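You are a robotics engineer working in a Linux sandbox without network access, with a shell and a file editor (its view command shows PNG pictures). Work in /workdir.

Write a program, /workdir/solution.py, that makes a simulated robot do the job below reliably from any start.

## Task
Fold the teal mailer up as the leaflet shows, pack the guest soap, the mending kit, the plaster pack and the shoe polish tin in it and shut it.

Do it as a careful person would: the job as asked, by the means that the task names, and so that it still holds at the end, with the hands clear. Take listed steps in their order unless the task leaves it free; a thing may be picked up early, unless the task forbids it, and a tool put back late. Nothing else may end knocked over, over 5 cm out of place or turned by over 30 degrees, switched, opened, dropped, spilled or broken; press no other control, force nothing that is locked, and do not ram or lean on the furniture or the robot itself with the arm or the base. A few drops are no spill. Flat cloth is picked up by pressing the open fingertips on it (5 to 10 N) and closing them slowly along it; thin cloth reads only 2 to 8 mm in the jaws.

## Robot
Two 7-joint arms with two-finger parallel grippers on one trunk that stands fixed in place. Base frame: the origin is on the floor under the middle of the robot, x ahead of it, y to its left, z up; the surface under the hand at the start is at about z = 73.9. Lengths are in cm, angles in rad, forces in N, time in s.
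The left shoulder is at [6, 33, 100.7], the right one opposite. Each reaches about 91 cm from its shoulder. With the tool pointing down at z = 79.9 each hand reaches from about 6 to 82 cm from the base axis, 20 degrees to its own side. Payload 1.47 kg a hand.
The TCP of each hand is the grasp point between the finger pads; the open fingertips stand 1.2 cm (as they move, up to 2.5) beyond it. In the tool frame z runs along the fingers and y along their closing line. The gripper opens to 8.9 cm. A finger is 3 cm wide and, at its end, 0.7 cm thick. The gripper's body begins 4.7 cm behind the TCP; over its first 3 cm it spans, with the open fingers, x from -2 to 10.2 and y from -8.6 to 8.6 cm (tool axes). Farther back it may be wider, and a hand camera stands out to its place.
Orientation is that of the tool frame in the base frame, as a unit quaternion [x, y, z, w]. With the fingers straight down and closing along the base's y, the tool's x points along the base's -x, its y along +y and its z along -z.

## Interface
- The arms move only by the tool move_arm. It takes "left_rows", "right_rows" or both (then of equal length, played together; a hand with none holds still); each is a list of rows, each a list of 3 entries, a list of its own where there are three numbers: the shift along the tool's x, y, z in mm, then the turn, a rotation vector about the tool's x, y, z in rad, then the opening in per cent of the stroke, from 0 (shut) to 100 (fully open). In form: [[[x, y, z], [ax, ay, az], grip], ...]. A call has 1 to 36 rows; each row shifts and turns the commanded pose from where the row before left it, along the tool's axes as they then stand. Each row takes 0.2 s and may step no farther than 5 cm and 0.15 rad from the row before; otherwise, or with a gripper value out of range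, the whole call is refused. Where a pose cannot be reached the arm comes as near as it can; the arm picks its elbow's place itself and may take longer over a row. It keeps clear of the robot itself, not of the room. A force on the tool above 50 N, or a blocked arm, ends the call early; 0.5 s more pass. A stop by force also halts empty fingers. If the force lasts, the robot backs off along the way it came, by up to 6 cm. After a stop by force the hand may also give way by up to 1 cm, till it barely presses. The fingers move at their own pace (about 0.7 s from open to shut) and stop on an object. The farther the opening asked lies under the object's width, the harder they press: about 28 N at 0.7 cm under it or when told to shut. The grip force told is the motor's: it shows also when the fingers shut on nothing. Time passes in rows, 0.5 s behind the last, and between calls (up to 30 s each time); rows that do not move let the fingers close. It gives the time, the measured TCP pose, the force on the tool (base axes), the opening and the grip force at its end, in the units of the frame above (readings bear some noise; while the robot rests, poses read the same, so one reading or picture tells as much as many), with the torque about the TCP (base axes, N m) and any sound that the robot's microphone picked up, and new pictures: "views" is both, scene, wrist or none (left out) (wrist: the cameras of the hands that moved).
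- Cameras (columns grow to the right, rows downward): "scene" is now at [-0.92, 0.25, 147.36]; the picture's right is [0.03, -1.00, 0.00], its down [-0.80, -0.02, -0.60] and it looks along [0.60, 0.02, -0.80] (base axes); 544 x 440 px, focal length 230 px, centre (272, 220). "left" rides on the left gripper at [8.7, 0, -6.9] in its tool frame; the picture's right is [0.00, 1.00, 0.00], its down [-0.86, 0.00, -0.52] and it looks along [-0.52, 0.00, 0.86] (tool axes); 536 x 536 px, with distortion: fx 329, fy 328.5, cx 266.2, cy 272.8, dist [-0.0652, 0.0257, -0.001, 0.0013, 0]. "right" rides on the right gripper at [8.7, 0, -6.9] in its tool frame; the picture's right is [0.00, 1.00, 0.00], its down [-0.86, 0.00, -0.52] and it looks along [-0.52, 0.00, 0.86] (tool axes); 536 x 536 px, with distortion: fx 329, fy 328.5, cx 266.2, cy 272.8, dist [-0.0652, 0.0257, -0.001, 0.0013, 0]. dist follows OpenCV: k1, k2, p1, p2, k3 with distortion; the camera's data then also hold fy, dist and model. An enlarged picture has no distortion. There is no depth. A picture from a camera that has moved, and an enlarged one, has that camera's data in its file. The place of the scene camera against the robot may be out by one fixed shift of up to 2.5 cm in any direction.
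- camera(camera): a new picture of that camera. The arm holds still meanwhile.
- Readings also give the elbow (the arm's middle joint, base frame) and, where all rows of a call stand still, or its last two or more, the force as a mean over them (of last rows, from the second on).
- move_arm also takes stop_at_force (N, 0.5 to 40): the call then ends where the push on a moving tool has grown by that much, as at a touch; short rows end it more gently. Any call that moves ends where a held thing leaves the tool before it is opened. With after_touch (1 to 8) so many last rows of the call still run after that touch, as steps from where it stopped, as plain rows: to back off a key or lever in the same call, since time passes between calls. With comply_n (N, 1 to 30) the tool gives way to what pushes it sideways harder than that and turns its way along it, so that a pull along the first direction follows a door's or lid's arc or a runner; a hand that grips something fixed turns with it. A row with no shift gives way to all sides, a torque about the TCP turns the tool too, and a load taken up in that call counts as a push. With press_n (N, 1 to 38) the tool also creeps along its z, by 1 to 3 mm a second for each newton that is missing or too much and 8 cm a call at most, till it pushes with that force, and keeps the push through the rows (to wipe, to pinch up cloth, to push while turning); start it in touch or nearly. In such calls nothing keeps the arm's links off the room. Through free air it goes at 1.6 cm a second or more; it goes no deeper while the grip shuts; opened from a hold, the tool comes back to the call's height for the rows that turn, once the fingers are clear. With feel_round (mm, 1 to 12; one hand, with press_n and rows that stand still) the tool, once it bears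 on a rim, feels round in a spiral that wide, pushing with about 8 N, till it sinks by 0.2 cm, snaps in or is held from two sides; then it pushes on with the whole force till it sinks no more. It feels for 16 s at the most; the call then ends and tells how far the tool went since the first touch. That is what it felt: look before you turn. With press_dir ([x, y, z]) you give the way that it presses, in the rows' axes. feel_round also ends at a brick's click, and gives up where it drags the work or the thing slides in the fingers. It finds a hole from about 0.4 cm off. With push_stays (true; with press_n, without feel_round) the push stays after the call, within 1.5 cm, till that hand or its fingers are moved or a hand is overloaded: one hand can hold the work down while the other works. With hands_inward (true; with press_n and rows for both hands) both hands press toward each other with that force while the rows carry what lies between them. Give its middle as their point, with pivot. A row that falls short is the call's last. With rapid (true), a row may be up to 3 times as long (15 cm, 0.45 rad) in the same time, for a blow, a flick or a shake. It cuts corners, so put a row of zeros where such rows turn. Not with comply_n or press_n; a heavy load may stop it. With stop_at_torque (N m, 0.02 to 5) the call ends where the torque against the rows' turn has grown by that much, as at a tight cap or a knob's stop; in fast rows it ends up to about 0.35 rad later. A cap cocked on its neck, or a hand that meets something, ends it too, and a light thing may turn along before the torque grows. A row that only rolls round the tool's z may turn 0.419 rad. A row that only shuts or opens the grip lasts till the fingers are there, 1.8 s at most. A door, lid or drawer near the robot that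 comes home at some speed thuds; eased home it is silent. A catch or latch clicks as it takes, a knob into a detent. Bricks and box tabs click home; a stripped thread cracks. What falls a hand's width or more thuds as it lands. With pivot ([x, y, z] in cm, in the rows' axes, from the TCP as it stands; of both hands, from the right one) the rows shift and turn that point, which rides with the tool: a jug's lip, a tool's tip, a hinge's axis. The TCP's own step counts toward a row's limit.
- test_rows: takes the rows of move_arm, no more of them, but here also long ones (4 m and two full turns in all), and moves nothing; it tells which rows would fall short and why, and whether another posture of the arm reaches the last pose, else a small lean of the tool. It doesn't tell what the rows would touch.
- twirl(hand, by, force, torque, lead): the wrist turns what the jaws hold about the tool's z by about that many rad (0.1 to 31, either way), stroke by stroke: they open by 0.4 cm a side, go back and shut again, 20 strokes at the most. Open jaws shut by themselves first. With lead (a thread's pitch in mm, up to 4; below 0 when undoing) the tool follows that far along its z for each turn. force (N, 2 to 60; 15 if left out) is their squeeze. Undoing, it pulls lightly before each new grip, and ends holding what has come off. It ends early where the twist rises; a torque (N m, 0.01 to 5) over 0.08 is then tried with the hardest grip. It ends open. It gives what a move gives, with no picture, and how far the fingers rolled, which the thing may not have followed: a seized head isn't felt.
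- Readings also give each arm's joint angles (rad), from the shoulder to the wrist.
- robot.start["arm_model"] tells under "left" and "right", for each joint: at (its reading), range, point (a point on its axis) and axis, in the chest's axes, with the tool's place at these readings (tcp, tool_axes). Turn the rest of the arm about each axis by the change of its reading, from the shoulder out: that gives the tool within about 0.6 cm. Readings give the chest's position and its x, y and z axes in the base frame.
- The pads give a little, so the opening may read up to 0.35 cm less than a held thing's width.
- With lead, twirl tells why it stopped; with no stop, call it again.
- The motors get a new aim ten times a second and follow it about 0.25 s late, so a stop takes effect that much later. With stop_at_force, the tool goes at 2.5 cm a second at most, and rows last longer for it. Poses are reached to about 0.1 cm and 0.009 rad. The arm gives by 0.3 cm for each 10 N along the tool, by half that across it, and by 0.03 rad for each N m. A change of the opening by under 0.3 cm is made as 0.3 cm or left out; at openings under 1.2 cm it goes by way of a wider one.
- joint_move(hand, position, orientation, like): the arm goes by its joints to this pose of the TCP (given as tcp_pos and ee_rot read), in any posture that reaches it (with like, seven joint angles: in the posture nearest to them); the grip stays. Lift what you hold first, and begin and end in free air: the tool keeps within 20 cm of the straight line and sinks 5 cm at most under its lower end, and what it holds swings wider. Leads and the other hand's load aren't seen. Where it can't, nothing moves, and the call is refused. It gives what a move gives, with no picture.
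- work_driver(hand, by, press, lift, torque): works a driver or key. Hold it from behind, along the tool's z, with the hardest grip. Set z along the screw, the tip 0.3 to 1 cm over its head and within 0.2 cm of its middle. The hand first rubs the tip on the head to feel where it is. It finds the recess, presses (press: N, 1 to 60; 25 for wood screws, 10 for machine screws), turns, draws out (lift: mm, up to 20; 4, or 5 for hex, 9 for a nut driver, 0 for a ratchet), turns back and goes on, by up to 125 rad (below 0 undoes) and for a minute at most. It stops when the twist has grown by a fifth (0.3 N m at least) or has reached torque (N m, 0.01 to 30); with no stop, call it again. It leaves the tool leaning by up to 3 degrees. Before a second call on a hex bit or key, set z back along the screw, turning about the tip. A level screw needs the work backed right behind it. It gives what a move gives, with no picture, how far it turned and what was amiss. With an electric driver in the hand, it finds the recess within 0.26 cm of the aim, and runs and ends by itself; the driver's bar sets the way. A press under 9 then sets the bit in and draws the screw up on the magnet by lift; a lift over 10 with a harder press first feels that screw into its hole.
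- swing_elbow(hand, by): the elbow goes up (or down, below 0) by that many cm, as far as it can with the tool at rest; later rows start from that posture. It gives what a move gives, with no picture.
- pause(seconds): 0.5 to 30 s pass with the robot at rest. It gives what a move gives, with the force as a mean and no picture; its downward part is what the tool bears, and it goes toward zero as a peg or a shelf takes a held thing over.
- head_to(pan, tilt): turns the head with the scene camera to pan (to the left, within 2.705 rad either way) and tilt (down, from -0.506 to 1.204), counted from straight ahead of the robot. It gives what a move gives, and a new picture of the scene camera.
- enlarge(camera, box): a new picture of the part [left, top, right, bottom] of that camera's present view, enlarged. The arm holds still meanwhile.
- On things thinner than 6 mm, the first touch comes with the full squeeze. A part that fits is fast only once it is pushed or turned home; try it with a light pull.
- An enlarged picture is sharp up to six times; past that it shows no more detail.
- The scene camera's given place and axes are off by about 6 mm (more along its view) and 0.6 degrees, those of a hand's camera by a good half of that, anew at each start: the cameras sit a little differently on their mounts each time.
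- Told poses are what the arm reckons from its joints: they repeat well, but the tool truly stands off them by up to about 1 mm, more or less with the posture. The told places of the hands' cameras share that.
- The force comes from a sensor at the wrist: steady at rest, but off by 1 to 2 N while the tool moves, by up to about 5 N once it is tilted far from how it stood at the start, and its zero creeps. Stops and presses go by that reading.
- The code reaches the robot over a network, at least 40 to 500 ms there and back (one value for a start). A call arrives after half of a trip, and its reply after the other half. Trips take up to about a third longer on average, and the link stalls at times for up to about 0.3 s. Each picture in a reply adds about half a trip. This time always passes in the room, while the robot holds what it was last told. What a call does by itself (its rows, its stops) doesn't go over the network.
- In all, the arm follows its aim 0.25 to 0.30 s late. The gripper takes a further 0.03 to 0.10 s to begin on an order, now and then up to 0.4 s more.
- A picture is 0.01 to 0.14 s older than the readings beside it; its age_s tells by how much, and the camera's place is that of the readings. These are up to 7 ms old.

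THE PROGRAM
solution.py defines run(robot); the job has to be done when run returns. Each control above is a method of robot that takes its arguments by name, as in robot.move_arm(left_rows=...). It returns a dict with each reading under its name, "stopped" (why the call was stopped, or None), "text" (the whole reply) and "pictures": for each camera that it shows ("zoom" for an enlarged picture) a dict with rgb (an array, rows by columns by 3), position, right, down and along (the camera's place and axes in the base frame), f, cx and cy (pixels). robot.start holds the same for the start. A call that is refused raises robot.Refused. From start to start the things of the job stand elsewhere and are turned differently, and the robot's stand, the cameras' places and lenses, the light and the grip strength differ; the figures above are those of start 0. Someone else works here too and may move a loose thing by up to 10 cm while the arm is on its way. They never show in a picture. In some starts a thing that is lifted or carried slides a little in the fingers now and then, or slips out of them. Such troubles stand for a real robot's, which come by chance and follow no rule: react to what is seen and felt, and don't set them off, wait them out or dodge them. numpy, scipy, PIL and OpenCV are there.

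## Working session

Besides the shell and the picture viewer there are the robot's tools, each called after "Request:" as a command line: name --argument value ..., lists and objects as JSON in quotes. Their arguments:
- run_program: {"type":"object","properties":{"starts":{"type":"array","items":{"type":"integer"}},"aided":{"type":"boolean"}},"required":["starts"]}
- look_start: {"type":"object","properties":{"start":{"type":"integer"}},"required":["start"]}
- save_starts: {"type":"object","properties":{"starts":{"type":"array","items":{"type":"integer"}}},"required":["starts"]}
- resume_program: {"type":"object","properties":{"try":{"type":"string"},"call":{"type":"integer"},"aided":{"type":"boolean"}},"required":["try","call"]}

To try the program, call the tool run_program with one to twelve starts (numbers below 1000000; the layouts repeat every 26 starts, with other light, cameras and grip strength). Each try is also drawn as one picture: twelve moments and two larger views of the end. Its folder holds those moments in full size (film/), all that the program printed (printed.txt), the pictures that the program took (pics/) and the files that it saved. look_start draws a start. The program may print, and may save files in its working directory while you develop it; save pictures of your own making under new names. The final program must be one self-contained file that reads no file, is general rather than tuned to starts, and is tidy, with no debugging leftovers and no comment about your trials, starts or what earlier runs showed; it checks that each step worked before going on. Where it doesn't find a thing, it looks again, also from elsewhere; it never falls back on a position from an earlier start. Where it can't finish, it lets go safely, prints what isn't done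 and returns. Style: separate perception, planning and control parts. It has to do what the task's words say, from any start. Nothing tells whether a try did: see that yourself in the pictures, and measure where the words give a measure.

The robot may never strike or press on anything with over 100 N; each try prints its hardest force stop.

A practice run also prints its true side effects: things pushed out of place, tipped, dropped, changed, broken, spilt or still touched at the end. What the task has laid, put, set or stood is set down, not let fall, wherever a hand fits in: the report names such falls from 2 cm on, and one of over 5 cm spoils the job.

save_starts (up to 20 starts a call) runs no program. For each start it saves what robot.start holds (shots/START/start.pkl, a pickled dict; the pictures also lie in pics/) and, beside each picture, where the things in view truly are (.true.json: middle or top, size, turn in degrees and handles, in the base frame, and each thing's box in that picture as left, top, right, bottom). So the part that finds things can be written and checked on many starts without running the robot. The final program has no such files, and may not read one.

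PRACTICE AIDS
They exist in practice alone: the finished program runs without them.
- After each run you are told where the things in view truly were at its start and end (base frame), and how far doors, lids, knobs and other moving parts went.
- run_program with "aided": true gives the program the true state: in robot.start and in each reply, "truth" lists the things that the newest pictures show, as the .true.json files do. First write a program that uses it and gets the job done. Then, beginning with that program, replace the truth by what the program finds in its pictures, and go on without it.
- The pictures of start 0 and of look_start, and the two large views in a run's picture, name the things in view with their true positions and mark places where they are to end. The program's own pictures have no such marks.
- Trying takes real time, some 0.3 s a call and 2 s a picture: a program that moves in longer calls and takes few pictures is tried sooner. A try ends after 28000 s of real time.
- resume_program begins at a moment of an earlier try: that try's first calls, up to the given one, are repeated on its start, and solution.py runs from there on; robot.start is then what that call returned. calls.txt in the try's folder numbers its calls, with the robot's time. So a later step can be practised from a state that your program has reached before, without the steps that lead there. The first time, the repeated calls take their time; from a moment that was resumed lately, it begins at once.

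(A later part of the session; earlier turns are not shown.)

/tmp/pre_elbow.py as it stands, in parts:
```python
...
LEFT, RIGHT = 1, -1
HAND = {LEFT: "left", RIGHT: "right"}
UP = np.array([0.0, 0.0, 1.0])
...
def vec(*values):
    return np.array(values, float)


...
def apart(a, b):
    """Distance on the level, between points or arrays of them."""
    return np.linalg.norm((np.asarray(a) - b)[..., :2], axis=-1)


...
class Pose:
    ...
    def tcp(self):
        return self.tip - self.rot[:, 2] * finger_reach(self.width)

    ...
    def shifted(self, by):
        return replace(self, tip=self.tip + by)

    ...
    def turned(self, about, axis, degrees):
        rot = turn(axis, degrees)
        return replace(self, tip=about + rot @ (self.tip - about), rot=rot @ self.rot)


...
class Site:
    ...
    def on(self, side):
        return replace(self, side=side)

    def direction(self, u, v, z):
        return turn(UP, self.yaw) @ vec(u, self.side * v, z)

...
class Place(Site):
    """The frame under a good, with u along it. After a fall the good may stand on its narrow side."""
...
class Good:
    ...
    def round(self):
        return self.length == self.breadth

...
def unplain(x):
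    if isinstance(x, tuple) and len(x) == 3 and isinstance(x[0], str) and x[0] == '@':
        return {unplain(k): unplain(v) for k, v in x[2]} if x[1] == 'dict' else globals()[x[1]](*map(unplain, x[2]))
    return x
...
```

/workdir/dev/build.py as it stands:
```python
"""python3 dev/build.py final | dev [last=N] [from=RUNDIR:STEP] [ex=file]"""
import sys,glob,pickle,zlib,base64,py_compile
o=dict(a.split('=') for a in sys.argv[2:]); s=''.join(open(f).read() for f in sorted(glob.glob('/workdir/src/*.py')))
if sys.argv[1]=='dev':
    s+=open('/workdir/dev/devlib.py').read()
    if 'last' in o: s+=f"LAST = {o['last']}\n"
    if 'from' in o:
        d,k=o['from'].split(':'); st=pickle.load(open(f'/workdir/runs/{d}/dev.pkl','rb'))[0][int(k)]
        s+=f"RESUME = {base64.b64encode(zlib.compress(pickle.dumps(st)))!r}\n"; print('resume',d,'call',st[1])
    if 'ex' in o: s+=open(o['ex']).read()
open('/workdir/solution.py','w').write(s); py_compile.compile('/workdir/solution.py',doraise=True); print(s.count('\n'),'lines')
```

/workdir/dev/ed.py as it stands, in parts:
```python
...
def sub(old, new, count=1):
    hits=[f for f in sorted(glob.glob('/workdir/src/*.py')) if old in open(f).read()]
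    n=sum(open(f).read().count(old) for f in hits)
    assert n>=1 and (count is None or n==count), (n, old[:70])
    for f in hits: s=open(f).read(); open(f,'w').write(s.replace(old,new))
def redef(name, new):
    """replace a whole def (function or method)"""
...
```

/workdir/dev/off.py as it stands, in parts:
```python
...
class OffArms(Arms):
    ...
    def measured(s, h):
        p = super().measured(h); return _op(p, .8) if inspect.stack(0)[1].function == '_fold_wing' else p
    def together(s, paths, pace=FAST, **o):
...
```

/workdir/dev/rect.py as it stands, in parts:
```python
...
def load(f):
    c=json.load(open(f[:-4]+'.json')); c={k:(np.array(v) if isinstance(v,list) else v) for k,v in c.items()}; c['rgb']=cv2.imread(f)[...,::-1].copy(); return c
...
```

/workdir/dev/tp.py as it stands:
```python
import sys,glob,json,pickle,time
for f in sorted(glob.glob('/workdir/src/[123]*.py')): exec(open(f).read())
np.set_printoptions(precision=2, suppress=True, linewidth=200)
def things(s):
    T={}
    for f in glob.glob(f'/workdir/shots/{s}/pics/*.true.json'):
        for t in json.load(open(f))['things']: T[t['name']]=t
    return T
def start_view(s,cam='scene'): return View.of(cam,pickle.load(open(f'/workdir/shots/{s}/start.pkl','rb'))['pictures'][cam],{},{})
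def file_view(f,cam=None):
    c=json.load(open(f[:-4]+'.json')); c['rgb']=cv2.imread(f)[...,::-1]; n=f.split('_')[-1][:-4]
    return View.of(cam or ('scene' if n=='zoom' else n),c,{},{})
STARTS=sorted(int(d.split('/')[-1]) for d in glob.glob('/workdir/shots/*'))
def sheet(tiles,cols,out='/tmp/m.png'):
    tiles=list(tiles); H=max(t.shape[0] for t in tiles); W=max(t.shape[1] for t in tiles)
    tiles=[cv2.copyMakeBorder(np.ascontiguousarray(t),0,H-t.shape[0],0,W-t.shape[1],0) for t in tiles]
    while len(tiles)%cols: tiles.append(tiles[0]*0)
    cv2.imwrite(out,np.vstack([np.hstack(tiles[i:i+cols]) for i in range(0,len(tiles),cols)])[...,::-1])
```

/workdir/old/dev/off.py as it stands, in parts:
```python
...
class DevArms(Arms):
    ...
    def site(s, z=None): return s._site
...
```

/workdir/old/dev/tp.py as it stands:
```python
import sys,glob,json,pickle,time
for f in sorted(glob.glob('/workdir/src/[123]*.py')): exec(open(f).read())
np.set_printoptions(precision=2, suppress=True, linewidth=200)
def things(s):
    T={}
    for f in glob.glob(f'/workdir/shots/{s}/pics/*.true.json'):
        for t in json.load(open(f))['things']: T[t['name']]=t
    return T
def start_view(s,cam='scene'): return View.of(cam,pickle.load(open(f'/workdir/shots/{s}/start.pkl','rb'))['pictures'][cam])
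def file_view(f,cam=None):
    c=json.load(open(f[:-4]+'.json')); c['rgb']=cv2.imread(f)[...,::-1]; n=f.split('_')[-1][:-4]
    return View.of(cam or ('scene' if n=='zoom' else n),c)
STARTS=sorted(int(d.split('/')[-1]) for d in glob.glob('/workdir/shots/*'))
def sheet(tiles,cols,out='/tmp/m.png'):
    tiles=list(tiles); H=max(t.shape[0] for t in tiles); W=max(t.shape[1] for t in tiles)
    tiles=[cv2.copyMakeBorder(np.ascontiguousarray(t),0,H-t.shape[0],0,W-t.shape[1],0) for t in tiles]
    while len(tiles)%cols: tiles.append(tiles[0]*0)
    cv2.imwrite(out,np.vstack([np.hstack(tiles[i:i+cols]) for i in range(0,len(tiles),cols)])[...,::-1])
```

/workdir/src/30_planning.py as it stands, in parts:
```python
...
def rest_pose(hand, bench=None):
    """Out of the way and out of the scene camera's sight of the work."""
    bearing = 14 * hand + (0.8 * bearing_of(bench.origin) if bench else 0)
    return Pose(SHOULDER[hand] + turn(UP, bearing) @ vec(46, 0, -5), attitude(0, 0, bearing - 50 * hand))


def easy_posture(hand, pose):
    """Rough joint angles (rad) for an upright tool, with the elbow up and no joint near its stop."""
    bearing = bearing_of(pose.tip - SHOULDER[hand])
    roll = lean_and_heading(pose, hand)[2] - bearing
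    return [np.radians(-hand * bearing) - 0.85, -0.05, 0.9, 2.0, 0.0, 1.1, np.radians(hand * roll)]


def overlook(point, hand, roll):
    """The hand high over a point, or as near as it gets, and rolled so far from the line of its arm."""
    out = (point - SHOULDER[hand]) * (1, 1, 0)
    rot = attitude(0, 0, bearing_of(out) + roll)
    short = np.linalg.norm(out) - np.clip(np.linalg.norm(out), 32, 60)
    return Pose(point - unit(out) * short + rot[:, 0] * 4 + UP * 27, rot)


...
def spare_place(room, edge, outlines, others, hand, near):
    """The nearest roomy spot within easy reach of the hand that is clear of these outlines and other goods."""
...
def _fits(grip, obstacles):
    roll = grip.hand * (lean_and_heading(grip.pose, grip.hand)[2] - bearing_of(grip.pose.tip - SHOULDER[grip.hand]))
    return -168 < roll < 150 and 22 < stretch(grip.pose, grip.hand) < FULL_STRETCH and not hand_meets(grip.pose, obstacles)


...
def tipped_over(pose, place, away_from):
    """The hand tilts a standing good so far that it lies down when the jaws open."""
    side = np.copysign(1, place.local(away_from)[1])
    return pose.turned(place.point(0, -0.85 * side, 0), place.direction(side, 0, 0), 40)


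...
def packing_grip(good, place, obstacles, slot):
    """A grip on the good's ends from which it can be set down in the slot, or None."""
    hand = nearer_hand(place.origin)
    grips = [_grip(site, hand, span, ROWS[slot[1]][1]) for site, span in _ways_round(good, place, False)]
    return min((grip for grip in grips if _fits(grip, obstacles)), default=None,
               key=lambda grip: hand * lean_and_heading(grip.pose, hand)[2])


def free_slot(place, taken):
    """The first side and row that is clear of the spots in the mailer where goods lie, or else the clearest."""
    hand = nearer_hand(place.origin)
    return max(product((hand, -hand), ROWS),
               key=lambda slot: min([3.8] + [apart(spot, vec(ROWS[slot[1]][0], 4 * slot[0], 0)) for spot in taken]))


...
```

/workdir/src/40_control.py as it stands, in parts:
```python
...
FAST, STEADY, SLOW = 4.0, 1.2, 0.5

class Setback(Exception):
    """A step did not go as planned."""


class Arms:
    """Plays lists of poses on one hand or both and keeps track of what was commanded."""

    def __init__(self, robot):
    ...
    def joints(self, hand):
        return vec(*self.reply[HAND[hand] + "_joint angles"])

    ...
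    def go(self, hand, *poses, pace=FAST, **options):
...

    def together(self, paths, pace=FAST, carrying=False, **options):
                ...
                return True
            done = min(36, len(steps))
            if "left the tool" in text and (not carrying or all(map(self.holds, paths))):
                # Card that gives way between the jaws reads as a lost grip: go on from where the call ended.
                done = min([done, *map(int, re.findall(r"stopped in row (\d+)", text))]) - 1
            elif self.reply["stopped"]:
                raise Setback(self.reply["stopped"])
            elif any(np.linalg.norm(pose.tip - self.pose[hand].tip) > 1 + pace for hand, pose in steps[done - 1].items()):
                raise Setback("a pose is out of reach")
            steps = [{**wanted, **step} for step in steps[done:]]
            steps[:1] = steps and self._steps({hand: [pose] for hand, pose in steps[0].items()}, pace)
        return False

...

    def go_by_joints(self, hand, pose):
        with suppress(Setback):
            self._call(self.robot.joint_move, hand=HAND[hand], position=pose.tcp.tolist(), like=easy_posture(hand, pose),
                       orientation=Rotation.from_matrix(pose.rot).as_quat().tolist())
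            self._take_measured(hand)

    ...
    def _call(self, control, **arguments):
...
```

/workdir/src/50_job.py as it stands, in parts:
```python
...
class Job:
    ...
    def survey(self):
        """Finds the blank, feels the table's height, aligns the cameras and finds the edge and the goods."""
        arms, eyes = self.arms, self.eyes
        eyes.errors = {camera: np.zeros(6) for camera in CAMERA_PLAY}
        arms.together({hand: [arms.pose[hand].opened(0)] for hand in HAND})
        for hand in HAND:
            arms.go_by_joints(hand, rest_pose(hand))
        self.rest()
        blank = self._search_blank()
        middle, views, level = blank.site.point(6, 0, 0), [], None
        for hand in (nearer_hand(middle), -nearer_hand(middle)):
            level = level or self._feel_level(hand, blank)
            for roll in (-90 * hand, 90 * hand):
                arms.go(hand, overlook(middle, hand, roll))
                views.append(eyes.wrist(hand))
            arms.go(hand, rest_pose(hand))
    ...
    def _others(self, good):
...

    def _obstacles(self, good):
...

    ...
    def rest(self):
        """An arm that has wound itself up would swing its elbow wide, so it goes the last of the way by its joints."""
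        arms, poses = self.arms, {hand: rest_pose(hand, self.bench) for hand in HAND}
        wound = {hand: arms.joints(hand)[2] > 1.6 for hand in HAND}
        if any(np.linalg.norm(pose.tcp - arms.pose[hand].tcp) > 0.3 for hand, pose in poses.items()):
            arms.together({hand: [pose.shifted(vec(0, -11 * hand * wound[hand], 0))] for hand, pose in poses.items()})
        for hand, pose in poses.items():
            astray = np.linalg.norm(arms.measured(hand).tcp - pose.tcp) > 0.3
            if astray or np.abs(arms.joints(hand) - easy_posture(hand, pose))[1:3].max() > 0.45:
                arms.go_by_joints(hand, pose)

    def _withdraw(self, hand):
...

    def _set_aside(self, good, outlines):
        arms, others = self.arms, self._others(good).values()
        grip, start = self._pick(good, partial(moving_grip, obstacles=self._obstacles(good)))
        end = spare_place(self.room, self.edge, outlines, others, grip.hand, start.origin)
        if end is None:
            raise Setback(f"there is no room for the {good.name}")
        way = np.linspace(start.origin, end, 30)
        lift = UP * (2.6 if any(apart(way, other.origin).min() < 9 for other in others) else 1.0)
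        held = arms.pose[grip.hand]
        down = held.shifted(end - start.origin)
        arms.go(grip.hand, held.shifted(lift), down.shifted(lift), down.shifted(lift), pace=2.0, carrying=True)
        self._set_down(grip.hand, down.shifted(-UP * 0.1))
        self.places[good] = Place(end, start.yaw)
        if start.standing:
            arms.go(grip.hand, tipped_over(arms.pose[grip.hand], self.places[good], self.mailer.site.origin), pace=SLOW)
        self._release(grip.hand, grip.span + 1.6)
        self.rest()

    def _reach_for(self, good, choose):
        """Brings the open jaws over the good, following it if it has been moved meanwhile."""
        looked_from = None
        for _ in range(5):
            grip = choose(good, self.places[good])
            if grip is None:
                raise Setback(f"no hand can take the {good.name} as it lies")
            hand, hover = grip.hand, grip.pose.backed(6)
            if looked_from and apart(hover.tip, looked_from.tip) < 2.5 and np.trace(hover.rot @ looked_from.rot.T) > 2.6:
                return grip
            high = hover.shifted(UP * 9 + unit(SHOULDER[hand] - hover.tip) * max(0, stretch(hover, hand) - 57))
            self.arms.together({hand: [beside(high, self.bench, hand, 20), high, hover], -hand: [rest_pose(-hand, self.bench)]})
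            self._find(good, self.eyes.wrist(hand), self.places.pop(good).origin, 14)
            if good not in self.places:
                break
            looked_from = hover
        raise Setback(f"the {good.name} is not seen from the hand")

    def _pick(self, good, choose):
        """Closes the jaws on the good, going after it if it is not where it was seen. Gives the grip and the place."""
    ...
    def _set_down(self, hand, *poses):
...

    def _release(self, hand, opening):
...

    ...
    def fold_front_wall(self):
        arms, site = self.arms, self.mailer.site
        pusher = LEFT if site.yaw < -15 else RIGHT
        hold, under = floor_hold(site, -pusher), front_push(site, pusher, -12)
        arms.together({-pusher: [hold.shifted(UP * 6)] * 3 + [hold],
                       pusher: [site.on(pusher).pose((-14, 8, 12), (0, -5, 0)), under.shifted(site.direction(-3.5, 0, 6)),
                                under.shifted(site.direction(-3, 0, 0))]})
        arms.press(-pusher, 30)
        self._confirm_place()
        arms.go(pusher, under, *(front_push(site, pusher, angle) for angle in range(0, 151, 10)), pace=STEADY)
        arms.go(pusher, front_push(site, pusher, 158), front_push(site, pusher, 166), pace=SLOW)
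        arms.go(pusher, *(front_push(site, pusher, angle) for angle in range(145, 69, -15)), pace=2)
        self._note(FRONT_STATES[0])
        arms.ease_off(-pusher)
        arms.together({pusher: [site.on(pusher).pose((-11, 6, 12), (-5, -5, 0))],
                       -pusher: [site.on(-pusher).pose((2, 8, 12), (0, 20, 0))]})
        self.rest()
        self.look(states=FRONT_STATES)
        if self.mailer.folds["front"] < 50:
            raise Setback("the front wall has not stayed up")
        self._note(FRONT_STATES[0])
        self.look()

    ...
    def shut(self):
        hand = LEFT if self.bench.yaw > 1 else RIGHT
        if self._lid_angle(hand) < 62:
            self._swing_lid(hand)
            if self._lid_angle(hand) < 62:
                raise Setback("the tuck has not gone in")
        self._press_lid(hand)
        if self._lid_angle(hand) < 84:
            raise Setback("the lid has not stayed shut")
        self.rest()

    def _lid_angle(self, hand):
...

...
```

```bash
cd /workdir && cat > /tmp/q.py <<'E'
import pickle,sys
exec(open('/workdir/dev/pics.py').read())
st,pics=pickle.load(open('runs/046_start21/dev.pkl','rb'))
for k in (1,2,9):
    j=unplain(st[k][2])['job']
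    print(k,{g.name:(np.round(p.origin,1).tolist(),round(p.yaw),p.standing) for g,p in j['places'].items()})
print(j['edge'],j['mailer'].site)
E
python3 /tmp/q.py; cat dev/pics.py; dev/t 046_start21 '0|1|2|8|9' 3 | awk '{k=$3 $4; if(k!=p) print; p=k}' | grep -v "^[0-9]* m" | cut -c1-150 | head -30
```

```text
1 {'guest soap': ([62.6, 19.9, 74.5], 69, False), 'mending kit': ([47.5, 23.6, 74.5], 64, False), 'plaster pack': ([57.4, -35.7, 74.5], 44, False), 'shoe polish tin': ([50.7, -44.3, 74.5], -96, False)}
2 {'shoe polish tin': ([50.7, -44.3, 74.5], -96, False), 'plaster pack': ([60.5, -37.2, 74.5], 43, False), 'guest soap': ([66.5, 25.8, 74.5], 70, False), 'mending kit': ([47.5, 35.8, 74.5], 64, False)}
9 {'shoe polish tin': ([50.7, -44.3, 74.5], -96, False), 'plaster pack': ([60.5, -37.2, 74.5], 43, False), 'guest soap': ([66.5, 25.8, 74.5], 70, False), 'mending kit': ([47.5, 35.8, 74.5], 64, False)}
Site(origin=array([33.81, -8.17, 74.54]), yaw=2, side=1) Site(origin=array([49.04, -0.31, 74.54]), yaw=np.float64(-1.0789844145318086), side=1)
"""exec: run_views(run) -> list of (meta, View) for the program's pictures"""
exec(open('/workdir/dev/tp.py').read())
for f in sorted(glob.glob('/workdir/src/[4-6]*.py')) + ['/workdir/dev/devlib.py']: exec(compile(open(f).read(), f, 'exec'))
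np.set_printoptions(precision=2, suppress=True, linewidth=200)
def run_views(run):
    d = glob.glob(f'/workdir/runs/{run}*')[0]; metas = pickle.load(open(d + '/dev.pkl', 'rb'))[1]
    files = [f for f in sorted(glob.glob(d + '/pics/*.png')) if not f.split('/')[-1].startswith('000')]
    return d, metas, files[len(files) - len(metas):]
def meta_view(m, f):
    v = replace(file_view(f), hands=unplain(m['hands']), elbows=m.get('elbows') or {h: SHOULDER[h] + (10, 10 * h, 25) for h in HAND}); return v.corrected(m['errors'][v.camera])
def truth_mailer(m):
    est = unplain(m['mailer']); return Mailer(truth_site(m, est.site.origin[2]), {**est.folds, **m['known']})
def overlay(v, mailer, col=(255, 0, 0), im=None):
    im = v.rgb.copy() if im is None else im
    for f in mailer.faces(v.position): cv2.polylines(im, [np.int32(np.round(v.project(f) * 16))], True, col, 1, cv2.LINE_AA, 4)
    return im
def show(run, calls, cols=3, size=480, over=True):
    d, metas, files = run_views(run); tiles = []
    for m, f in zip(metas, files):
        if m['call'] in calls:
            v = meta_view(m, f); im = overlay(v, truth_mailer(m) if m['truth'] else unplain(m['mailer'])) if over else v.rgb.copy()
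            if over: k = v.hidden(); im[k] = im[k] * 0.8 + np.uint8([50, 50, 0])
            s = size / max(im.shape[:2]); im = cv2.resize(im, None, fx=s, fy=s, interpolation=cv2.INTER_AREA); cv2.putText(im, str(m['call']), (3, 14), 0, .5, (255, 0, 0)); tiles.append(im)
    sheet(tiles, cols)
1 survey:319 gu[62.8,20.2,75.4]y-110t0 me[47.6,23.9,75.4]y64t0 pl[57.5,-35.8,75.4]y-136t0 sh[50.7,-44.5,75.4]y103t0
5 _feel_level:361 gu[62.8,20.2,75.4]y-110t0 me[47.6,23.9,75.4]y64t0 pl[57.5,-35.8,75.4]y-136t0 sh[50.7,-44.5,75.4]y103t0
24 _reach_for:567 gu[62.8,20.2,75.4]y-110t0 me[47.6,23.9,75.4]y64t0 pl[57.5,-35.8,75.4]y-136t0 sh[50.7,-44.5,75.4]y103t0
38 _pick:580 gu[62.8,20.4,75.6]y-110t0 me[47.6,23.9,75.4]y64t0 pl[60.4,-37.2,75.4]y-137t0 sh[50.7,-44.5,75.4]y103t0
39 _set_aside:548 gu[66.6,26.1,76.7]y-110t0 me[47.6,23.9,75.4]y64t0 pl[60.4,-37.2,75.4]y-137t0 sh[50.7,-44.5,75.4]y103t0
40 _set_down:588 gu[66.6,26.1,75.5]y-110t0 me[47.6,23.9,75.4]y64t0 pl[60.4,-37.2,75.4]y-137t0 sh[50.7,-44.5,75.4]y103t0
41 _release:594 gu[66.6,26.1,75.4]y-110t0 me[47.6,23.9,75.4]y64t0 pl[60.4,-37.2,75.4]y-137t0 sh[50.7,-44.5,75.4]y103t0
48 _pick:580 gu[66.6,26.1,75.4]y-110t0 me[47.6,24.0,75.8]y65t0 pl[60.4,-37.2,75.4]y-137t0 sh[50.7,-44.5,75.4]y103t0
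49 _set_aside:548 gu[66.6,26.1,75.4]y-110t0 me[47.6,36.0,76.9]y65t0 pl[60.4,-37.2,75.4]y-137t0 sh[50.7,-44.5,75.4]y103t0
50 _set_down:588 gu[66.6,26.1,75.4]y-110t0 me[47.6,36.0,75.8]y65t0 pl[60.4,-37.2,75.4]y-137t0 sh[50.7,-44.5,75.4]y103t0
51 _release:594 gu[66.6,26.1,75.4]y-110t0 me[47.6,36.0,75.4]y64t0 pl[60.4,-37.2,75.4]y-137t0 sh[50.7,-44.5,75.4]y103t0
55 _slide_blank:523 gu[66.6,26.1,75.4]y-110t0 me[47.6,36.0,75.4]y64t0 pl[60.4,-37.2,75.4]y-137t0 sh[50.7,-44.5,75.4]y103t0
58 _slide_blank:526 gu[66.6,26.1,75.4]y-110t0 me[47.6,36.0,75.4]y64t0 pl[60.4,-37.2,75.4]y-137t0 sh[50.7,-44.5,75.4]y103t0
64 _slide_blank:523 gu[66.6,26.1,75.4]y-110t0 me[47.6,36.0,75.4]y64t0 pl[60.4,-37.2,75.4]y-137t0 sh[50.7,-44.5,75.4]y103t0
67 _slide_blank:526 gu[66.6,26.1,75.4]y-110t0 me[47.6,36.0,75.4]y64t0 pl[60.4,-37.2,75.4]y-137t0 sh[50.7,-44.5,75.4]y103t0
73 _slide_blank:523 gu[66.6,26.1,75.4]y-110t0 me[47.6,36.0,75.4]y64t0 pl[60.4,-37.2,75.4]y-137t0 sh[50.7,-44.5,75.4]y103t0
76 _slide_blank:526 gu[66.6,26.1,75.4]y-110t0 me[47.6,36.0,75.4]y64t0 pl[60.4,-37.2,75.4]y-137t0 sh[50.7,-44.5,75.4]y103t0
81 fold_front_wall:605 gu[66.6,26.1,75.4]y-110t0 me[47.6,36.0,75.4]y64t0 pl[60.4,-37.2,75.4]y-137t0 sh[50.7,-44.5,75.4]y103t0
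84 fold_front_wall:610 gu[66.6,26.1,75.4]y-110t0 me[47.6,36.0,75.4]y64t0 pl[60.4,-37.2,75.4]y-137t0 sh[50.7,-44.5,75.4]y103t0
232 _take:470 gu[66.6,26.1,75.4]y-110t0 me[47.6,36.0,75.4]y64t0 pl[60.4,-37.2,75.4]y-137t0 sh[50.7,-44.5,75.4]y103t0
237 _pinch:479 gu[66.6,26.1,75.4]y-110t0 me[47.6,36.0,75.4]y64t0 pl[60.4,-37.2,75.4]y-137t0 sh[50.7,-44.5,75.4]y103t0
241 fold_tuck_and_wings:767 gu[66.6,26.1,75.4]y-110t0 me[47.6,36.0,75.4]y64t0 pl[60.4,-37.2,75.4]y-137t0 sh[50.7,-44.5,75.4]y103t0
273 _reach_for:567 gu[66.6,26.1,75.4]y-110t0 me[47.6,36.0,75.4]y64t0 pl[60.4,-37.2,75.4]y-137t0 sh[50.7,-44.5,75.4]y103t0
277 _pick:580 gu[66.6,26.1,75.8]y-110t0 me[47.6,36.0,75.4]y64t0 pl[60.4,-37.2,75.4]y-137t0 sh[50.7,-44.5,75.4]y103t0
278 _set_aside:548 gu[66.6,25.9,76.7]y-110t0 me[47.6,36.0,75.4]y64t0 pl[60.4,-37.2,75.4]y-137t0 sh[50.7,-44.5,75.4]y103t0
279 _set_down:588 gu[66.7,25.9,75.6]y-110t0 me[47.6,36.0,75.4]y64t0 pl[60.4,-37.2,75.4]y-137t0 sh[50.7,-44.5,75.4]y103t0
280 _release:594 gu[66.6,25.9,75.4]y-110t0 me[47.6,36.0,75.4]y64t0 pl[60.4,-37.2,75.4]y-137t0 sh[50.7,-44.5,75.4]y103t0
284 _reach_for:567 gu[66.6,25.9,75.4]y-110t0 me[47.6,36.0,75.4]y64t0 pl[60.4,-37.2,75.4]y-137t0 sh[50.7,-44.5,75.4]y103t0
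288 _pick:580 gu[66.5,25.8,75.6]y-111t0 me[47.6,36.0,75.4]y64t0 pl[60.4,-37.2,75.4]y-137t0 sh[50.7,-44.5,75.4]y103t0
289 _set_aside:548 gu[66.5,25.8,76.6]y-111t0 me[47.6,36.0,75.4]y64t0 pl[60.4,-37.2,75.4]y-137t0 sh[50.7,-44.5,75.4]y103t0
```

```bash
cd /workdir && cat dev/tr.sh; dev/t 046_start12 6 1 | tail -22; echo; dev/t 046_start46 13 1 | cut -c1-150
```

```text
#!/bin/bash
# dev/tr.sh RUN 'step regex' [field 1=forces+folds 2=joints 3=goods]
f=$(ls -d /workdir/runs/$1*/ | head -1)trace.txt
if [ -z "$2" ]; then grep '^==' $f | cut -c4-190; else grep -E "^[0-9]+ s($2) " $f | grep -vE " (enla|came) " | awk -F' ## ' -v k=${3:-1} '{ if (k==1) print substr($1,1,190); else { split($1,a," "); print a[1],a[4],$k } }'; fi
174  _hold_walls_up:760 rw0.32 M[51.5,-0.3,74.4]y0t1 B=79 F=76 LID=-11 lBE=81 
175  _draw_ears:744 rF-4,-2,16w0.32 M[51.5,-0.2,74.3]y0t0 B=79 F=77 LID=-11 lBE=81 
176  _draw_ears:744 rF-6,-2,19w0.35 M[51.5,-0.2,74.3]y0t0 B=80 F=77 LID=-11 lBE=81 rBE=93 rFE=93 
177  _draw_ears:744 rF-5,-3,15w0.32 M[51.5,-0.2,74.3]y0t0 B=83 F=81 LID=-11 lBE=81 
178  _draw_ears:747 rF-1,0,6w0.32 M[51.5,-0.2,74.3]y0t0 B=84 F=82 LID=-11 lBE=81 
179  _raise_side:682 rF0,0,4w0.32 M[51.5,-0.3,75.3]y0t6 B=84 F=82 rOUT=6 
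180  _raise_side:684 lF-1,2,1w0.00 rF0,-1,6w0.28 M[51.5,-0.3,75.3]y0t6 B=84 F=82 lIN=2 lOUT=4 lTOP=2 rOUT=6 
181  _raise_side:685 rF0,-1,5w0.32 M[51.6,-0.3,74.4]y0t1 B=84 F=82 lIN=8 lOUT=22 lTOP=9 
182  _raise_side:686 rF0,0,5w0.32 M[51.5,-0.3,74.3]y1t0 B=84 lIN=6 lOUT=86 lTOP=7 
183  _raise_side:687 lF0,1,3w6.05 rF1,-2,6w0.32 M[51.5,-0.5,74.3]y1t0 lBE=96 lFE=94 lIN=11 lTOP=63 
184  _roll_side:700 lF0,-1,4w2.55 rF0,-1,6w0.32 M[51.5,-0.3,74.3]y0t0 lIN=54 lTOP=85 
185  _roll_side:701 lw2.97 rF0,-1,5w0.32 M[51.5,-0.3,74.3]y0t0 F=82 lIN=76 lTOP=83 
186  _click_home:706 lF0,0,-2w0.91 rF0,1,5w0.32 M[51.5,-0.1,74.4]y0t1 F=82 lIN=109 lTOP=71 
187  _click_home:709 lw1.47 rF0,2,4w0.32 M[51.5,0.0,74.3]y0t0 F=82 lIN=104 lTOP=75 
188  _click_home:710 rF-1,1,4w0.32 M[51.5,0.0,74.3]y0t0 lIN=104 lTOP=75 
189  _click_home:711 lF-8,5,24w0.00 rF1,1,4w0.32 M[51.4,-0.1,74.3]y0t0 lIN=99 lTOP=80 heard: click, click
190  _click_home:712 rF0,1,4w0.32 M[51.4,-0.1,74.3]y0t0 lIN=99 lTOP=80 
191  _unpinch:503 rw3.01 M[51.4,-0.1,74.3]y0t0 LID=-11 lIN=99 lTOP=80 rBE=79 
192  lock_side:733 M[51.4,-0.1,74.3]y0t0 lIN=99 lTOP=80 rBE=79 
193  rest:454 M[51.4,-0.1,74.3]y0t0 lTOP=80 rBE=79 
194  rest:458 M[51.4,-0.1,74.3]y0t0 lTOP=80 rBE=79 
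195 1 m1.00 d0.2,-0.0,-0 LID=-14(-11) 0.1s

309  _lid_angle:832 rF0,0,-2w7.96 M[48.0,0.0,74.5]y-2t0 B=90 F=91 LID=-11 TUCK=55 rIN=86 rTOP=93 rW=91 
311 2 m0.88 d0.2,0.1,-1 LID=-8(-11) TUCK=46(55) 0.2s
311 2 m0.87 d0.2,0.1,-0 LID=-9(-11) TUCK=110(55) 0.3s
312  _swing_lid:843 rw7.67 M[48.0,0.0,74.5]y-2t0 B=90 F=91 LID=-11 TUCK=55 lW=91 
313 1 m0.61 d0.5,0.1,1  0.1s
315 1 m0.16 d43.9,30.6,-64  0.2s
316  _swing_lid:846 rF0,0,-2w7.67 M[48.0,0.0,74.5]y-2t0 B=90 F=91 LID=-11 TUCK=55 lW=91 rTOP=93 rW=91 
317  _approach:486 lF2,0,0w0.00 rF0,1,2w5.33 M[48.0,0.1,74.5]y-2t0 B=91 F=91 LID=47 TUCK=122 lW=91 rTOP=93 rW=90 
318  _approach:486 rF-1,1,5w5.72 M[48.0,0.1,74.5]y-2t0 B=91 F=91 LID=63 TUCK=113 lW=91 rTOP=93 rW=90 
319  _swing_lid:848 rF1,0,4w6.84 M[48.0,0.1,74.5]y-2t0 B=91 F=90 LID=84 TUCK=95 lW=91 rTOP=93 rW=90 
320  _unpinch:503 rw7.52 M[48.0,0.1,74.5]y-2t0 B=91 F=90 LID=84 TUCK=95 lW=91 rTOP=93 rW=90 
321  _swing_lid:851 rF0,0,-2w7.52 M[48.0,0.1,74.5]y-2t0 B=91 F=90 LID=84 TUCK=95 lW=91 rTOP=93 rW=90 
322  _lid_angle:832 rw8.14 M[48.0,0.1,74.5]y-2t0 B=91 F=90 LID=84 TUCK=95 lW=91 rTOP=93 rW=90 
324 2 m0.88 d-0.0,0.1,-0 LID=84(84) TUCK=80(95) 0.4s
324 2 m0.89 d-0.0,0.1,-0 LID=83(84) TUCK=80(95) 0.3s
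324 2 m0.87 d-0.0,0.1,-0 LID=83(84) TUCK=81(95) 0.3s
324 2 m0.92 d-0.1,0.1,-0 LID=85(84) TUCK=107(95) 0.2s
324 2 m0.88 d-0.0,0.1,-0 LID=84(84) TUCK=80(95) 0.2s
325  _press_lid:856 M[48.0,0.1,74.5]y-2t0 B=91 F=90 LID=84 TUCK=95 lW=91 rIN=86 rTOP=93 rW=90 
326 1 m0.88 d0.3,0.1,0  0.1s
327  _press_lid:858 rF-4,-2,10w0.00 M[48.0,0.1,74.5]y-2t0 B=91 F=89 LID=92 TUCK=88 lW=91 rTOP=93 rW=90 
328  _press_lid:860 M[48.0,0.1,74.5]y-2t0 B=91 F=89 LID=92 TUCK=88 lW=91 rTOP=93 rW=90 
329  _lid_angle:832 rF0,0,-2w7.99 M[48.0,0.1,74.5]y-2t0 B=91 F=89 LID=92 TUCK=88 lW=91 rTOP=93 rW=90 
331 2 m0.91 d0.0,0.1,-1 LID=37(92) TUCK=107(88) 0.3s
331 2 m0.95 d0.0,0.1,-1 LID=84(92) TUCK=81(88) 0.2s
331 2 m0.95 d-0.0,0.1,-0 LID=86(92) TUCK=105(88) 0.2s
331 2 m0.95 d-0.0,0.1,-0 LID=86(92) TUCK=90(88) 0.2s
332  _release:594 rw8.89 M[48.0,0.1,74.5]y-2t0 B=91 F=89 LID=92 TUCK=88 lW=91 rIN=86 rTOP=93 rW=90 
333  _release:597 rw8.89 M[48.0,0.1,74.5]y-2t0 B=91 F=89 LID=92 TUCK=88 lW=91 rIN=86 rTOP=93 rW=90 
334  _withdraw:462 rw8.89 M[48.0,0.1,74.5]y-2t0 B=91 F=89 LID=92 TUCK=88 lW=91 rIN=86 rTOP=93 rW=90 
335  rest:454 M[48.0,0.1,74.5]y-2t0 lW=91 rIN=86 rTOP=93 rW=90 
336 1 m1.00 d0.1,0.1,-0 LID=38(92) TUCK=25(88) 0.2s
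336 1 m1.00 d0.1,0.1,-0 LID=38(92) TUCK=65(88) 0.1s
336 1 m1.00 d0.1,0.1,-0 LID=39(92) TUCK=60(88) 0.1s
336 1 m1.00 d0.2,0.1,-0 LID=98(92) TUCK=105(88) 0.1s
336 1 m1.00 d0.2,0.1,-0 LID=110(92) TUCK=90(88) 0.1s
337  _lid_angle:832 rw7.99 M[48.0,0.1,74.5]y-2t0 B=91 F=89 LID=92 TUCK=88 lW=91 rIN=86 rTOP=93 rW=90 
339 2 m0.80 d-0.1,0.1,-0 LID=36(92) TUCK=2(88) 0.3s
339 2 m0.93 d0.0,0.1,-0 LID=83(92) TUCK=81(88) 0.2s
339 2 m0.95 d-0.0,0.1,-0 LID=86(92) TUCK=105(88) 0.2s
339 2 m0.95 d-0.0,0.1,-0 LID=86(92) TUCK=90(88) 0.2s
340  _press_lid:856 M[48.0,0.1,74.5]y-2t0 B=91 F=89 LID=92 TUCK=88 lW=91 rIN=86 rTOP=93 rW=90 
341 1 m0.93 d0.3,0.1,0  0.1s
342  _press_lid:858 M[48.0,0.1,74.5]y-2t0 B=91 F=89 LID=92 TUCK=88 lW=91 rTOP=93 rW=90 stopped in row 34 (right hand):
343  _press_lid:860 M[48.0,0.1,74.5]y-2t0 B=91 F=89 LID=92 TUCK=88 lW=91 rTOP=93 rW=90 
344  _lid_angle:832 rw7.96 M[48.0,0.1,74.5]y-2t0 B=91 F=89 LID=92 TUCK=88 lW=91 rTOP=93 rW=90 
346 2 m0.92 d-0.0,0.1,-0 LID=86(92) TUCK=84(88) 0.3s
346 2 m0.91 d0.0,0.1,-1 LID=84(92) TUCK=81(88) 0.2s
346 2 m0.93 d-0.0,0.1,-0 LID=86(92) TUCK=105(88) 0.2s
346 2 m0.93 d-0.0,0.1,-0 LID=86(92) TUCK=90(88) 0.2s
347  rest:454 rF0,0,-2w0.00 M[48.0,0.1,74.5]y-2t0 lW=91 rIN=86 rTOP=93 rW=90 
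```

```bash
cd /workdir && for r in 045_start3 045_start7 045_start17 045_start20 046_start10 046_start12 046_start14 046_start21 046_start46; do echo $r; grep -E "_click_home" runs/$r/trace.txt | awk -F' ## ' '{print $1}' | awk 'NR%5==3||NR%5==4' | sed -E 's/ move _click_home:[0-9]+ t[0-9]+//; s/ M\[[^ ]*//; s/ [lr](BE|FE|W)=[-0-9]+//g' | cut -c1-150; done
```

```text
045_start3
159 s6 lF0,0,0w0.00 rF0,0,0w0.32 lIN=98 lOUT=90 lTOP=81 
160 s6 lF-6,5,23w0.00 rF1,0,0w0.32 lIN=98 lOUT=90 lTOP=81 
183 s7 lF0,0,2w0.95 rF0,0,0w0.00 lIN=99 lOUT=90 lTOP=82 rIN=99 rOUT=90 rTOP=80 
184 s7 lF1,0,0w0.95 rF-6,-4,23w0.00 lIN=99 lOUT=90 lTOP=82 rIN=99 rOUT=90 rTOP=80 
045_start7
171 s6 lF0,0,1w0.00 rF0,-1,0w0.33 lIN=99 lOUT=90 lTOP=80 
172 s6 lF-7,3,24w0.00 rF1,-1,0w0.26 lIN=90 lOUT=90 lTOP=91 
196 s7 lF0,0,1w0.96 rF0,-1,0w0.00 lIN=90 lOUT=90 lTOP=90 rIN=99 rOUT=90 rTOP=81 
197 s7 lF1,1,1w0.96 rF-7,-5,25w0.00 lIN=90 lOUT=90 lTOP=90 rIN=88 rOUT=90 rTOP=93 
045_start17
179 s6 lF0,0,0w0.00 rF0,0,4w0.33 lIN=99 lOUT=90 lTOP=80 
180 s6 lF-8,5,24w0.00 rF1,0,4w0.33 lIN=86 lOUT=90 lTOP=94 
203 s7 lF0,0,2w0.96 rF0,0,0w0.00 lIN=87 lOUT=90 lTOP=93 rIN=99 rOUT=90 rTOP=80 
204 s7 lF2,0,3w0.96 rF-7,-5,25w0.00 lIN=87 lOUT=90 lTOP=93 rIN=94 rOUT=90 rTOP=86 
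045_start20
187 s6 lF-1,0,0w0.00 rF0,0,0w0.31 lIN=99 lOUT=90 lTOP=80 
188 s6 lF-8,4,25w0.00 rF1,0,0w0.28 lIN=93 lOUT=90 lTOP=87 
210 s7 lF-1,1,3w0.95 rF0,0,0w0.00 lIN=93 lOUT=90 lTOP=87 rIN=99 rOUT=90 rTOP=80 
211 s7 lF2,0,1w0.95 rF-7,-5,25w0.00 lIN=93 lOUT=90 lTOP=87 rIN=99 rOUT=90 rTOP=80 
046_start10
158 s6 lF0,-1,0w0.00 rF0,0,0w0.32 lIN=99 lOUT=90 lTOP=81 
159 s6 lF-6,4,23w0.00 rF1,0,0w0.32 lIN=86 lOUT=90 lTOP=94 
183 s7 lF0,-1,-1w0.95 rF0,0,0w0.00 lIN=87 lOUT=90 lTOP=93 rIN=99 rOUT=90 rTOP=80 
184 s7 lF1,0,-1w0.95 rF-7,-4,24w0.00 lIN=87 lOUT=90 lTOP=93 rIN=86 rOUT=90 rTOP=94 
046_start12
188 s6 lF0,0,0w0.00 rF-1,1,4w0.32 lIN=104 lOUT=90 lTOP=75 
189 s6 lF-8,5,24w0.00 rF1,1,4w0.32 lIN=99 lOUT=90 lTOP=80 heard: click, click
212 s7 lF0,0,2w0.94 rF0,0,0w0.00 lIN=100 lOUT=90 lTOP=80 rIN=99 rOUT=90 rTOP=80 
213 s7 lF1,0,1w0.94 rF-7,-3,20w0.00 lIN=100 lOUT=90 lTOP=80 rIN=93 rOUT=90 rTOP=88 
046_start14
185 s6 lF0,0,0w0.00 rF-1,1,5w0.30 lIN=99 lOUT=90 lTOP=80 
186 s6 lF-8,5,24w0.00 rF0,2,4w0.30 lIN=86 lOUT=90 lTOP=94 heard: click, click
210 s7 lF0,0,0w0.95 rF0,0,0w0.00 lIN=88 lOUT=90 lTOP=93 rIN=99 rOUT=90 rTOP=80 
211 s7 lF1,1,-2w0.95 rF-8,-3,23w0.00 lIN=88 lOUT=90 lTOP=93 rIN=86 rOUT=90 rTOP=94 
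046_start21
201 s6 lF0,0,0w0.00 rF0,1,1w0.33 lIN=99 lOUT=90 lTOP=80 
202 s6 lF-7,5,24w0.00 rF1,1,0w0.33 lIN=86 lOUT=90 lTOP=94 
225 s7 lF0,0,0w0.97 rF0,1,1w0.00 lIN=87 lOUT=90 lTOP=93 rIN=99 rOUT=90 rTOP=80 
226 s7 lF1,1,0w0.97 rF-7,-5,25w0.00 lIN=87 lOUT=90 lTOP=93 rIN=86 rOUT=90 rTOP=94 
046_start46
188 s6 lF0,0,0w0.00 rF0,1,2w0.29 lIN=98 lOUT=90 lTOP=81 
189 s6 lF-7,5,26w0.00 rF1,1,0w0.29 lIN=86 lOUT=90 lTOP=94 
211 s7 lF0,0,0w0.97 rF0,1,-1w0.00 lIN=87 lOUT=90 lTOP=93 rIN=99 rOUT=90 rTOP=81 
212 s7 lF1,0,0w0.97 rF-8,-4,25w0.00 lIN=87 lOUT=90 lTOP=93 rIN=86 rOUT=90 rTOP=94 
```

```bash
cd /workdir && cp -r src /tmp/src_bak4 && cat dev/ed.py && cat > /tmp/e.py <<'E'
exec(open('/workdir/dev/ed.py').read())
sub('''class Setback(Exception):
    """A step did not go as planned."""
''','''class Setback(Exception):
    """A step did not go as planned."""


class OutOfReach(Setback):
    """An arm has fallen short of a pose."""
''')
sub('raise Setback("a pose is out of reach")','raise OutOfReach("a pose is out of reach")')
sub('''    def go_by_joints(self, hand, pose):
        with suppress(Setback):
            self._call(self.robot.joint_move, hand=HAND[hand], position=pose.tcp.tolist(), like=easy_posture(hand, pose),
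''','''    def go_by_joints(self, hand, pose, posture):
        with suppress(Setback):
            self._call(self.robot.joint_move, hand=HAND[hand], position=pose.tcp.tolist(), like=posture,
''')
sub('''        for hand in HAND:
            arms.go_by_joints(hand, rest_pose(hand))
''','''        for hand in HAND:
            arms.go_by_joints(hand, rest_pose(hand), easy_posture(hand, rest_pose(hand)))
''')
sub('''            arms.together({hand: [pose.shifted(vec(0, -11 * hand * wound[hand], 0))] for hand, pose in poses.items()})
        for hand, pose in poses.items():
            astray = np.linalg.norm(arms.measured(hand).tcp - pose.tcp) > 0.3
            if astray or np.abs(arms.joints(hand) - easy_posture(hand, pose))[1:3].max() > 0.45:
                arms.go_by_joints(hand, pose)
''','''            with suppress(OutOfReach):
                arms.together({hand: [pose.shifted(vec(0, -11 * hand * wound[hand], 0))] for hand, pose in poses.items()})
        for hand, pose in poses.items():
            posture, astray = easy_posture(hand, pose), np.linalg.norm(arms.measured(hand).tcp - pose.tcp) > 0.3
            if astray or np.abs(arms.joints(hand) - posture)[1:3].max() > 0.45:
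                arms.go_by_joints(hand, pose, posture)
''')
sub('''def overlook(point, hand, roll):''','''# With the wrist close before the chest, only this posture keeps the elbow away from the head.
ELBOW_FORWARD = [0.2, 0.45, 0.75, 2.5, -1.8, 0.9, 2.5]


def overlook(point, hand, roll):''')
sub('''        arms.together({-pusher: [hold.shifted(UP * 6)] * 3 + [hold],
                       pusher: [site.on(pusher).pose((-14, 8, 12), (0, -5, 0)), under.shifted(site.direction(-3.5, 0, 6)),
                                under.shifted(site.direction(-3, 0, 0))]})
''','''        way_down = [under.shifted(site.direction(u, 0, z)) for u, z in ((-1, 13), (-3.5, 6), (-3, 0))]
        arms.go_by_joints(pusher, way_down[0], ELBOW_FORWARD)
        arms.together({-pusher: [hold.shifted(UP * 6)] * 3 + [hold], pusher: way_down})
''')
sub('if self._lid_angle(hand) < 84:','if self._lid_angle(hand) < 78:')
sub('''def free_slot(place, taken):''','''def turn_for_packing(good, grip, place, obstacles):
    """The least turn of a held good at this place after which it can be taken for packing, with some to spare."""
    def handy(swing):
        return (_fits(replace(grip, pose=grip.pose.turned(place.origin, UP, swing)), obstacles)
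                and all(packing_grip(good, Place(place.origin, place.yaw + swing + error), obstacles, (LEFT, "back"))
                        for error in (-8, 8)))
    return next(filter(handy, sorted(range(-90, 91, 15), key=abs)), 0)


def free_slot(place, taken):''')
redef('_set_aside','''    def _set_aside(self, good, outlines):
        arms, others, obstacles = self.arms, self._others(good).values(), self._obstacles(good)
        grip, start = self._pick(good, partial(moving_grip, obstacles=obstacles))
        end = spare_place(self.room, self.edge, outlines, others, grip.hand, start.origin)
        if end is None:
            raise Setback(f"there is no room for the {good.name}")
        way = np.linspace(start.origin, end, 30)
        lift = UP * (2.6 if any(apart(way, other.origin).min() < 9 for other in others) else 1.0)
        held = arms.pose[grip.hand]
        moved = replace(grip, pose=held.shifted(end - start.origin))
        swing = turn_for_packing(good, moved, Place(end, start.yaw), obstacles)
        down = moved.pose.turned(end, UP, swing)
        arms.go(grip.hand, held.shifted(lift), moved.pose.shifted(lift), down.shifted(lift), pace=2.0, carrying=True)
        self._set_down(grip.hand, down.shifted(-UP * 0.1))
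        self.places[good] = Place(end, start.yaw + swing)
        if start.standing:
            arms.go(grip.hand, tipped_over(arms.pose[grip.hand], self.places[good], self.mailer.site.origin), pace=SLOW)
        self._release(grip.hand, grip.span + 1.6)
        self.rest()
''')
sub('''            if grip is None:
                raise Setback(f"no hand can take''','''            if grip is None:
                del self.places[good]
                raise Setback(f"no hand can take''')
E
python3 /tmp/e.py && START=21 python3 dev/off.py 33.8 2 | cut -c1-170
```

```text
import glob
def sub(old, new, count=1):
    hits=[f for f in sorted(glob.glob('/workdir/src/*.py')) if old in open(f).read()]
    n=sum(open(f).read().count(old) for f in hits)
    assert n>=1 and (count is None or n==count), (n, old[:70])
    for f in hits: s=open(f).read(); open(f,'w').write(s.replace(old,new))
def redef(name, new):
    """replace a whole def (function or method)"""
    import re
    for f in sorted(glob.glob('/workdir/src/*.py')):
        s=open(f).read(); m=re.search(r'^( *)def '+name+r'\(',s,re.M)
        if not m: continue
        e=re.compile(r'\n+(?= {0,%d}\S)|\n*\Z'%len(m[1])).search(s,m.end())
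        open(f,'w').write(s[:m.start()]+new.strip('\n')+s[e.start():] if new else s[:m.start()]+s[e.end():]); return
    raise KeyError(name)
bench [49.  0. 74.] 0.0
1 laying the blank ready 6s
2 folding the front wall 140s
  fold_front_w 346 l[ SING0.14] 
  fold_front_w 349 hh2.6:body/body 
  fold_front_w 350 hh1.9:body/body 
  fold_front_w 351 hh2.8:body/body 
  fold_front_w 353 l[ SING0.18] 
3 folding the back wall 182s
4 folding the right ears 237s
  _fold_ear 412 r[ J7:0.04 SING0.11] r.link/wingR:-0.1@13 r.body/wingR:0.2@13
  _fold_ear 413 r[ J7:0.13] 
5 folding the left ears 305s
  _fold_ear 412 l[ J7:0.04 SING0.11] l.link/wingL:-0.1@13 l.body/wingL:0.2@13
  _fold_ear 413 l[ J7:0.13] 
6 locking the left wall 372s
  _draw_ears 483  r.link/front earR:-0.1@0
  _draw_ears 486  r.link/front earR:-0.1@0
  _raise_side 421 l[ J7:0.02 JUMP0.6] r.link/front earR:-0.1@0
  _raise_side 423  l.tip/table:-0.2@1
  _roll_side 440  l.link/outerL:0.2@1 l.link/topL:0.2@1
  _click_home 445  l.link/innerL:-0.1@1 l.link/topL:-0.1@2 l.link/front earL:-0.0@2 l.link/outerL:-0.0@2
  _click_home 448  l.link/innerL:-0.1@0 l.link/topL:-0.1@0 l.link/front earL:-0.1@0 l.link/outerL:-0.0@0
  _click_home 449  l.link/innerL:-0.1@0
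7 locking the right wall 462s
  _raise_side 421 r[ J7:0.02] 
  _raise_side 423  r.tip/table:-0.2@1
  _roll_side 440  r.link/outerR:0.2@1 r.link/topR:0.2@1
  _click_home 445  r.link/innerR:-0.1@1 r.link/topR:-0.1@2 r.link/outerR:-0.0@2 r.link/front earR:-0.0@2
  _click_home 448  r.link/innerR:-0.1@0 r.link/topR:-0.1@0 r.link/front earR:-0.1@0 r.link/outerR:-0.0@0
  _click_home 449  r.link/innerR:-0.1@0
8 folding the tuck and the wings 533s
  _fold_wing 528  r.link/wingR:0.0@12 r.body/wingR:0.2@12
  _fold_wing 528  l.link/wingL:0.0@12 l.body/wingL:0.2@12
9 packing the guest soap 655s
  _pick 318 l[ SING0.24] 
  pack 548 l[ SING0.09] 
  _set_down 327  l.tip/floor:0.0@2
  _release 333  l.tip/floor:-0.1@0
10 packing the mending kit 705s
  _release 333  l.body/front:0.3@0
11 packing the plaster pack 746s
  _set_down 327  r.tip/floor:0.0@2
  _release 333  r.tip/floor:-0.1@0
12 packing the shoe polish tin 786s
  _release 333  r.body/front:0.3@0
13 shutting the lid 827s
875s
```

```bash
cd /workdir
python3 dev/build.py dev
```

```text
1990 lines
```

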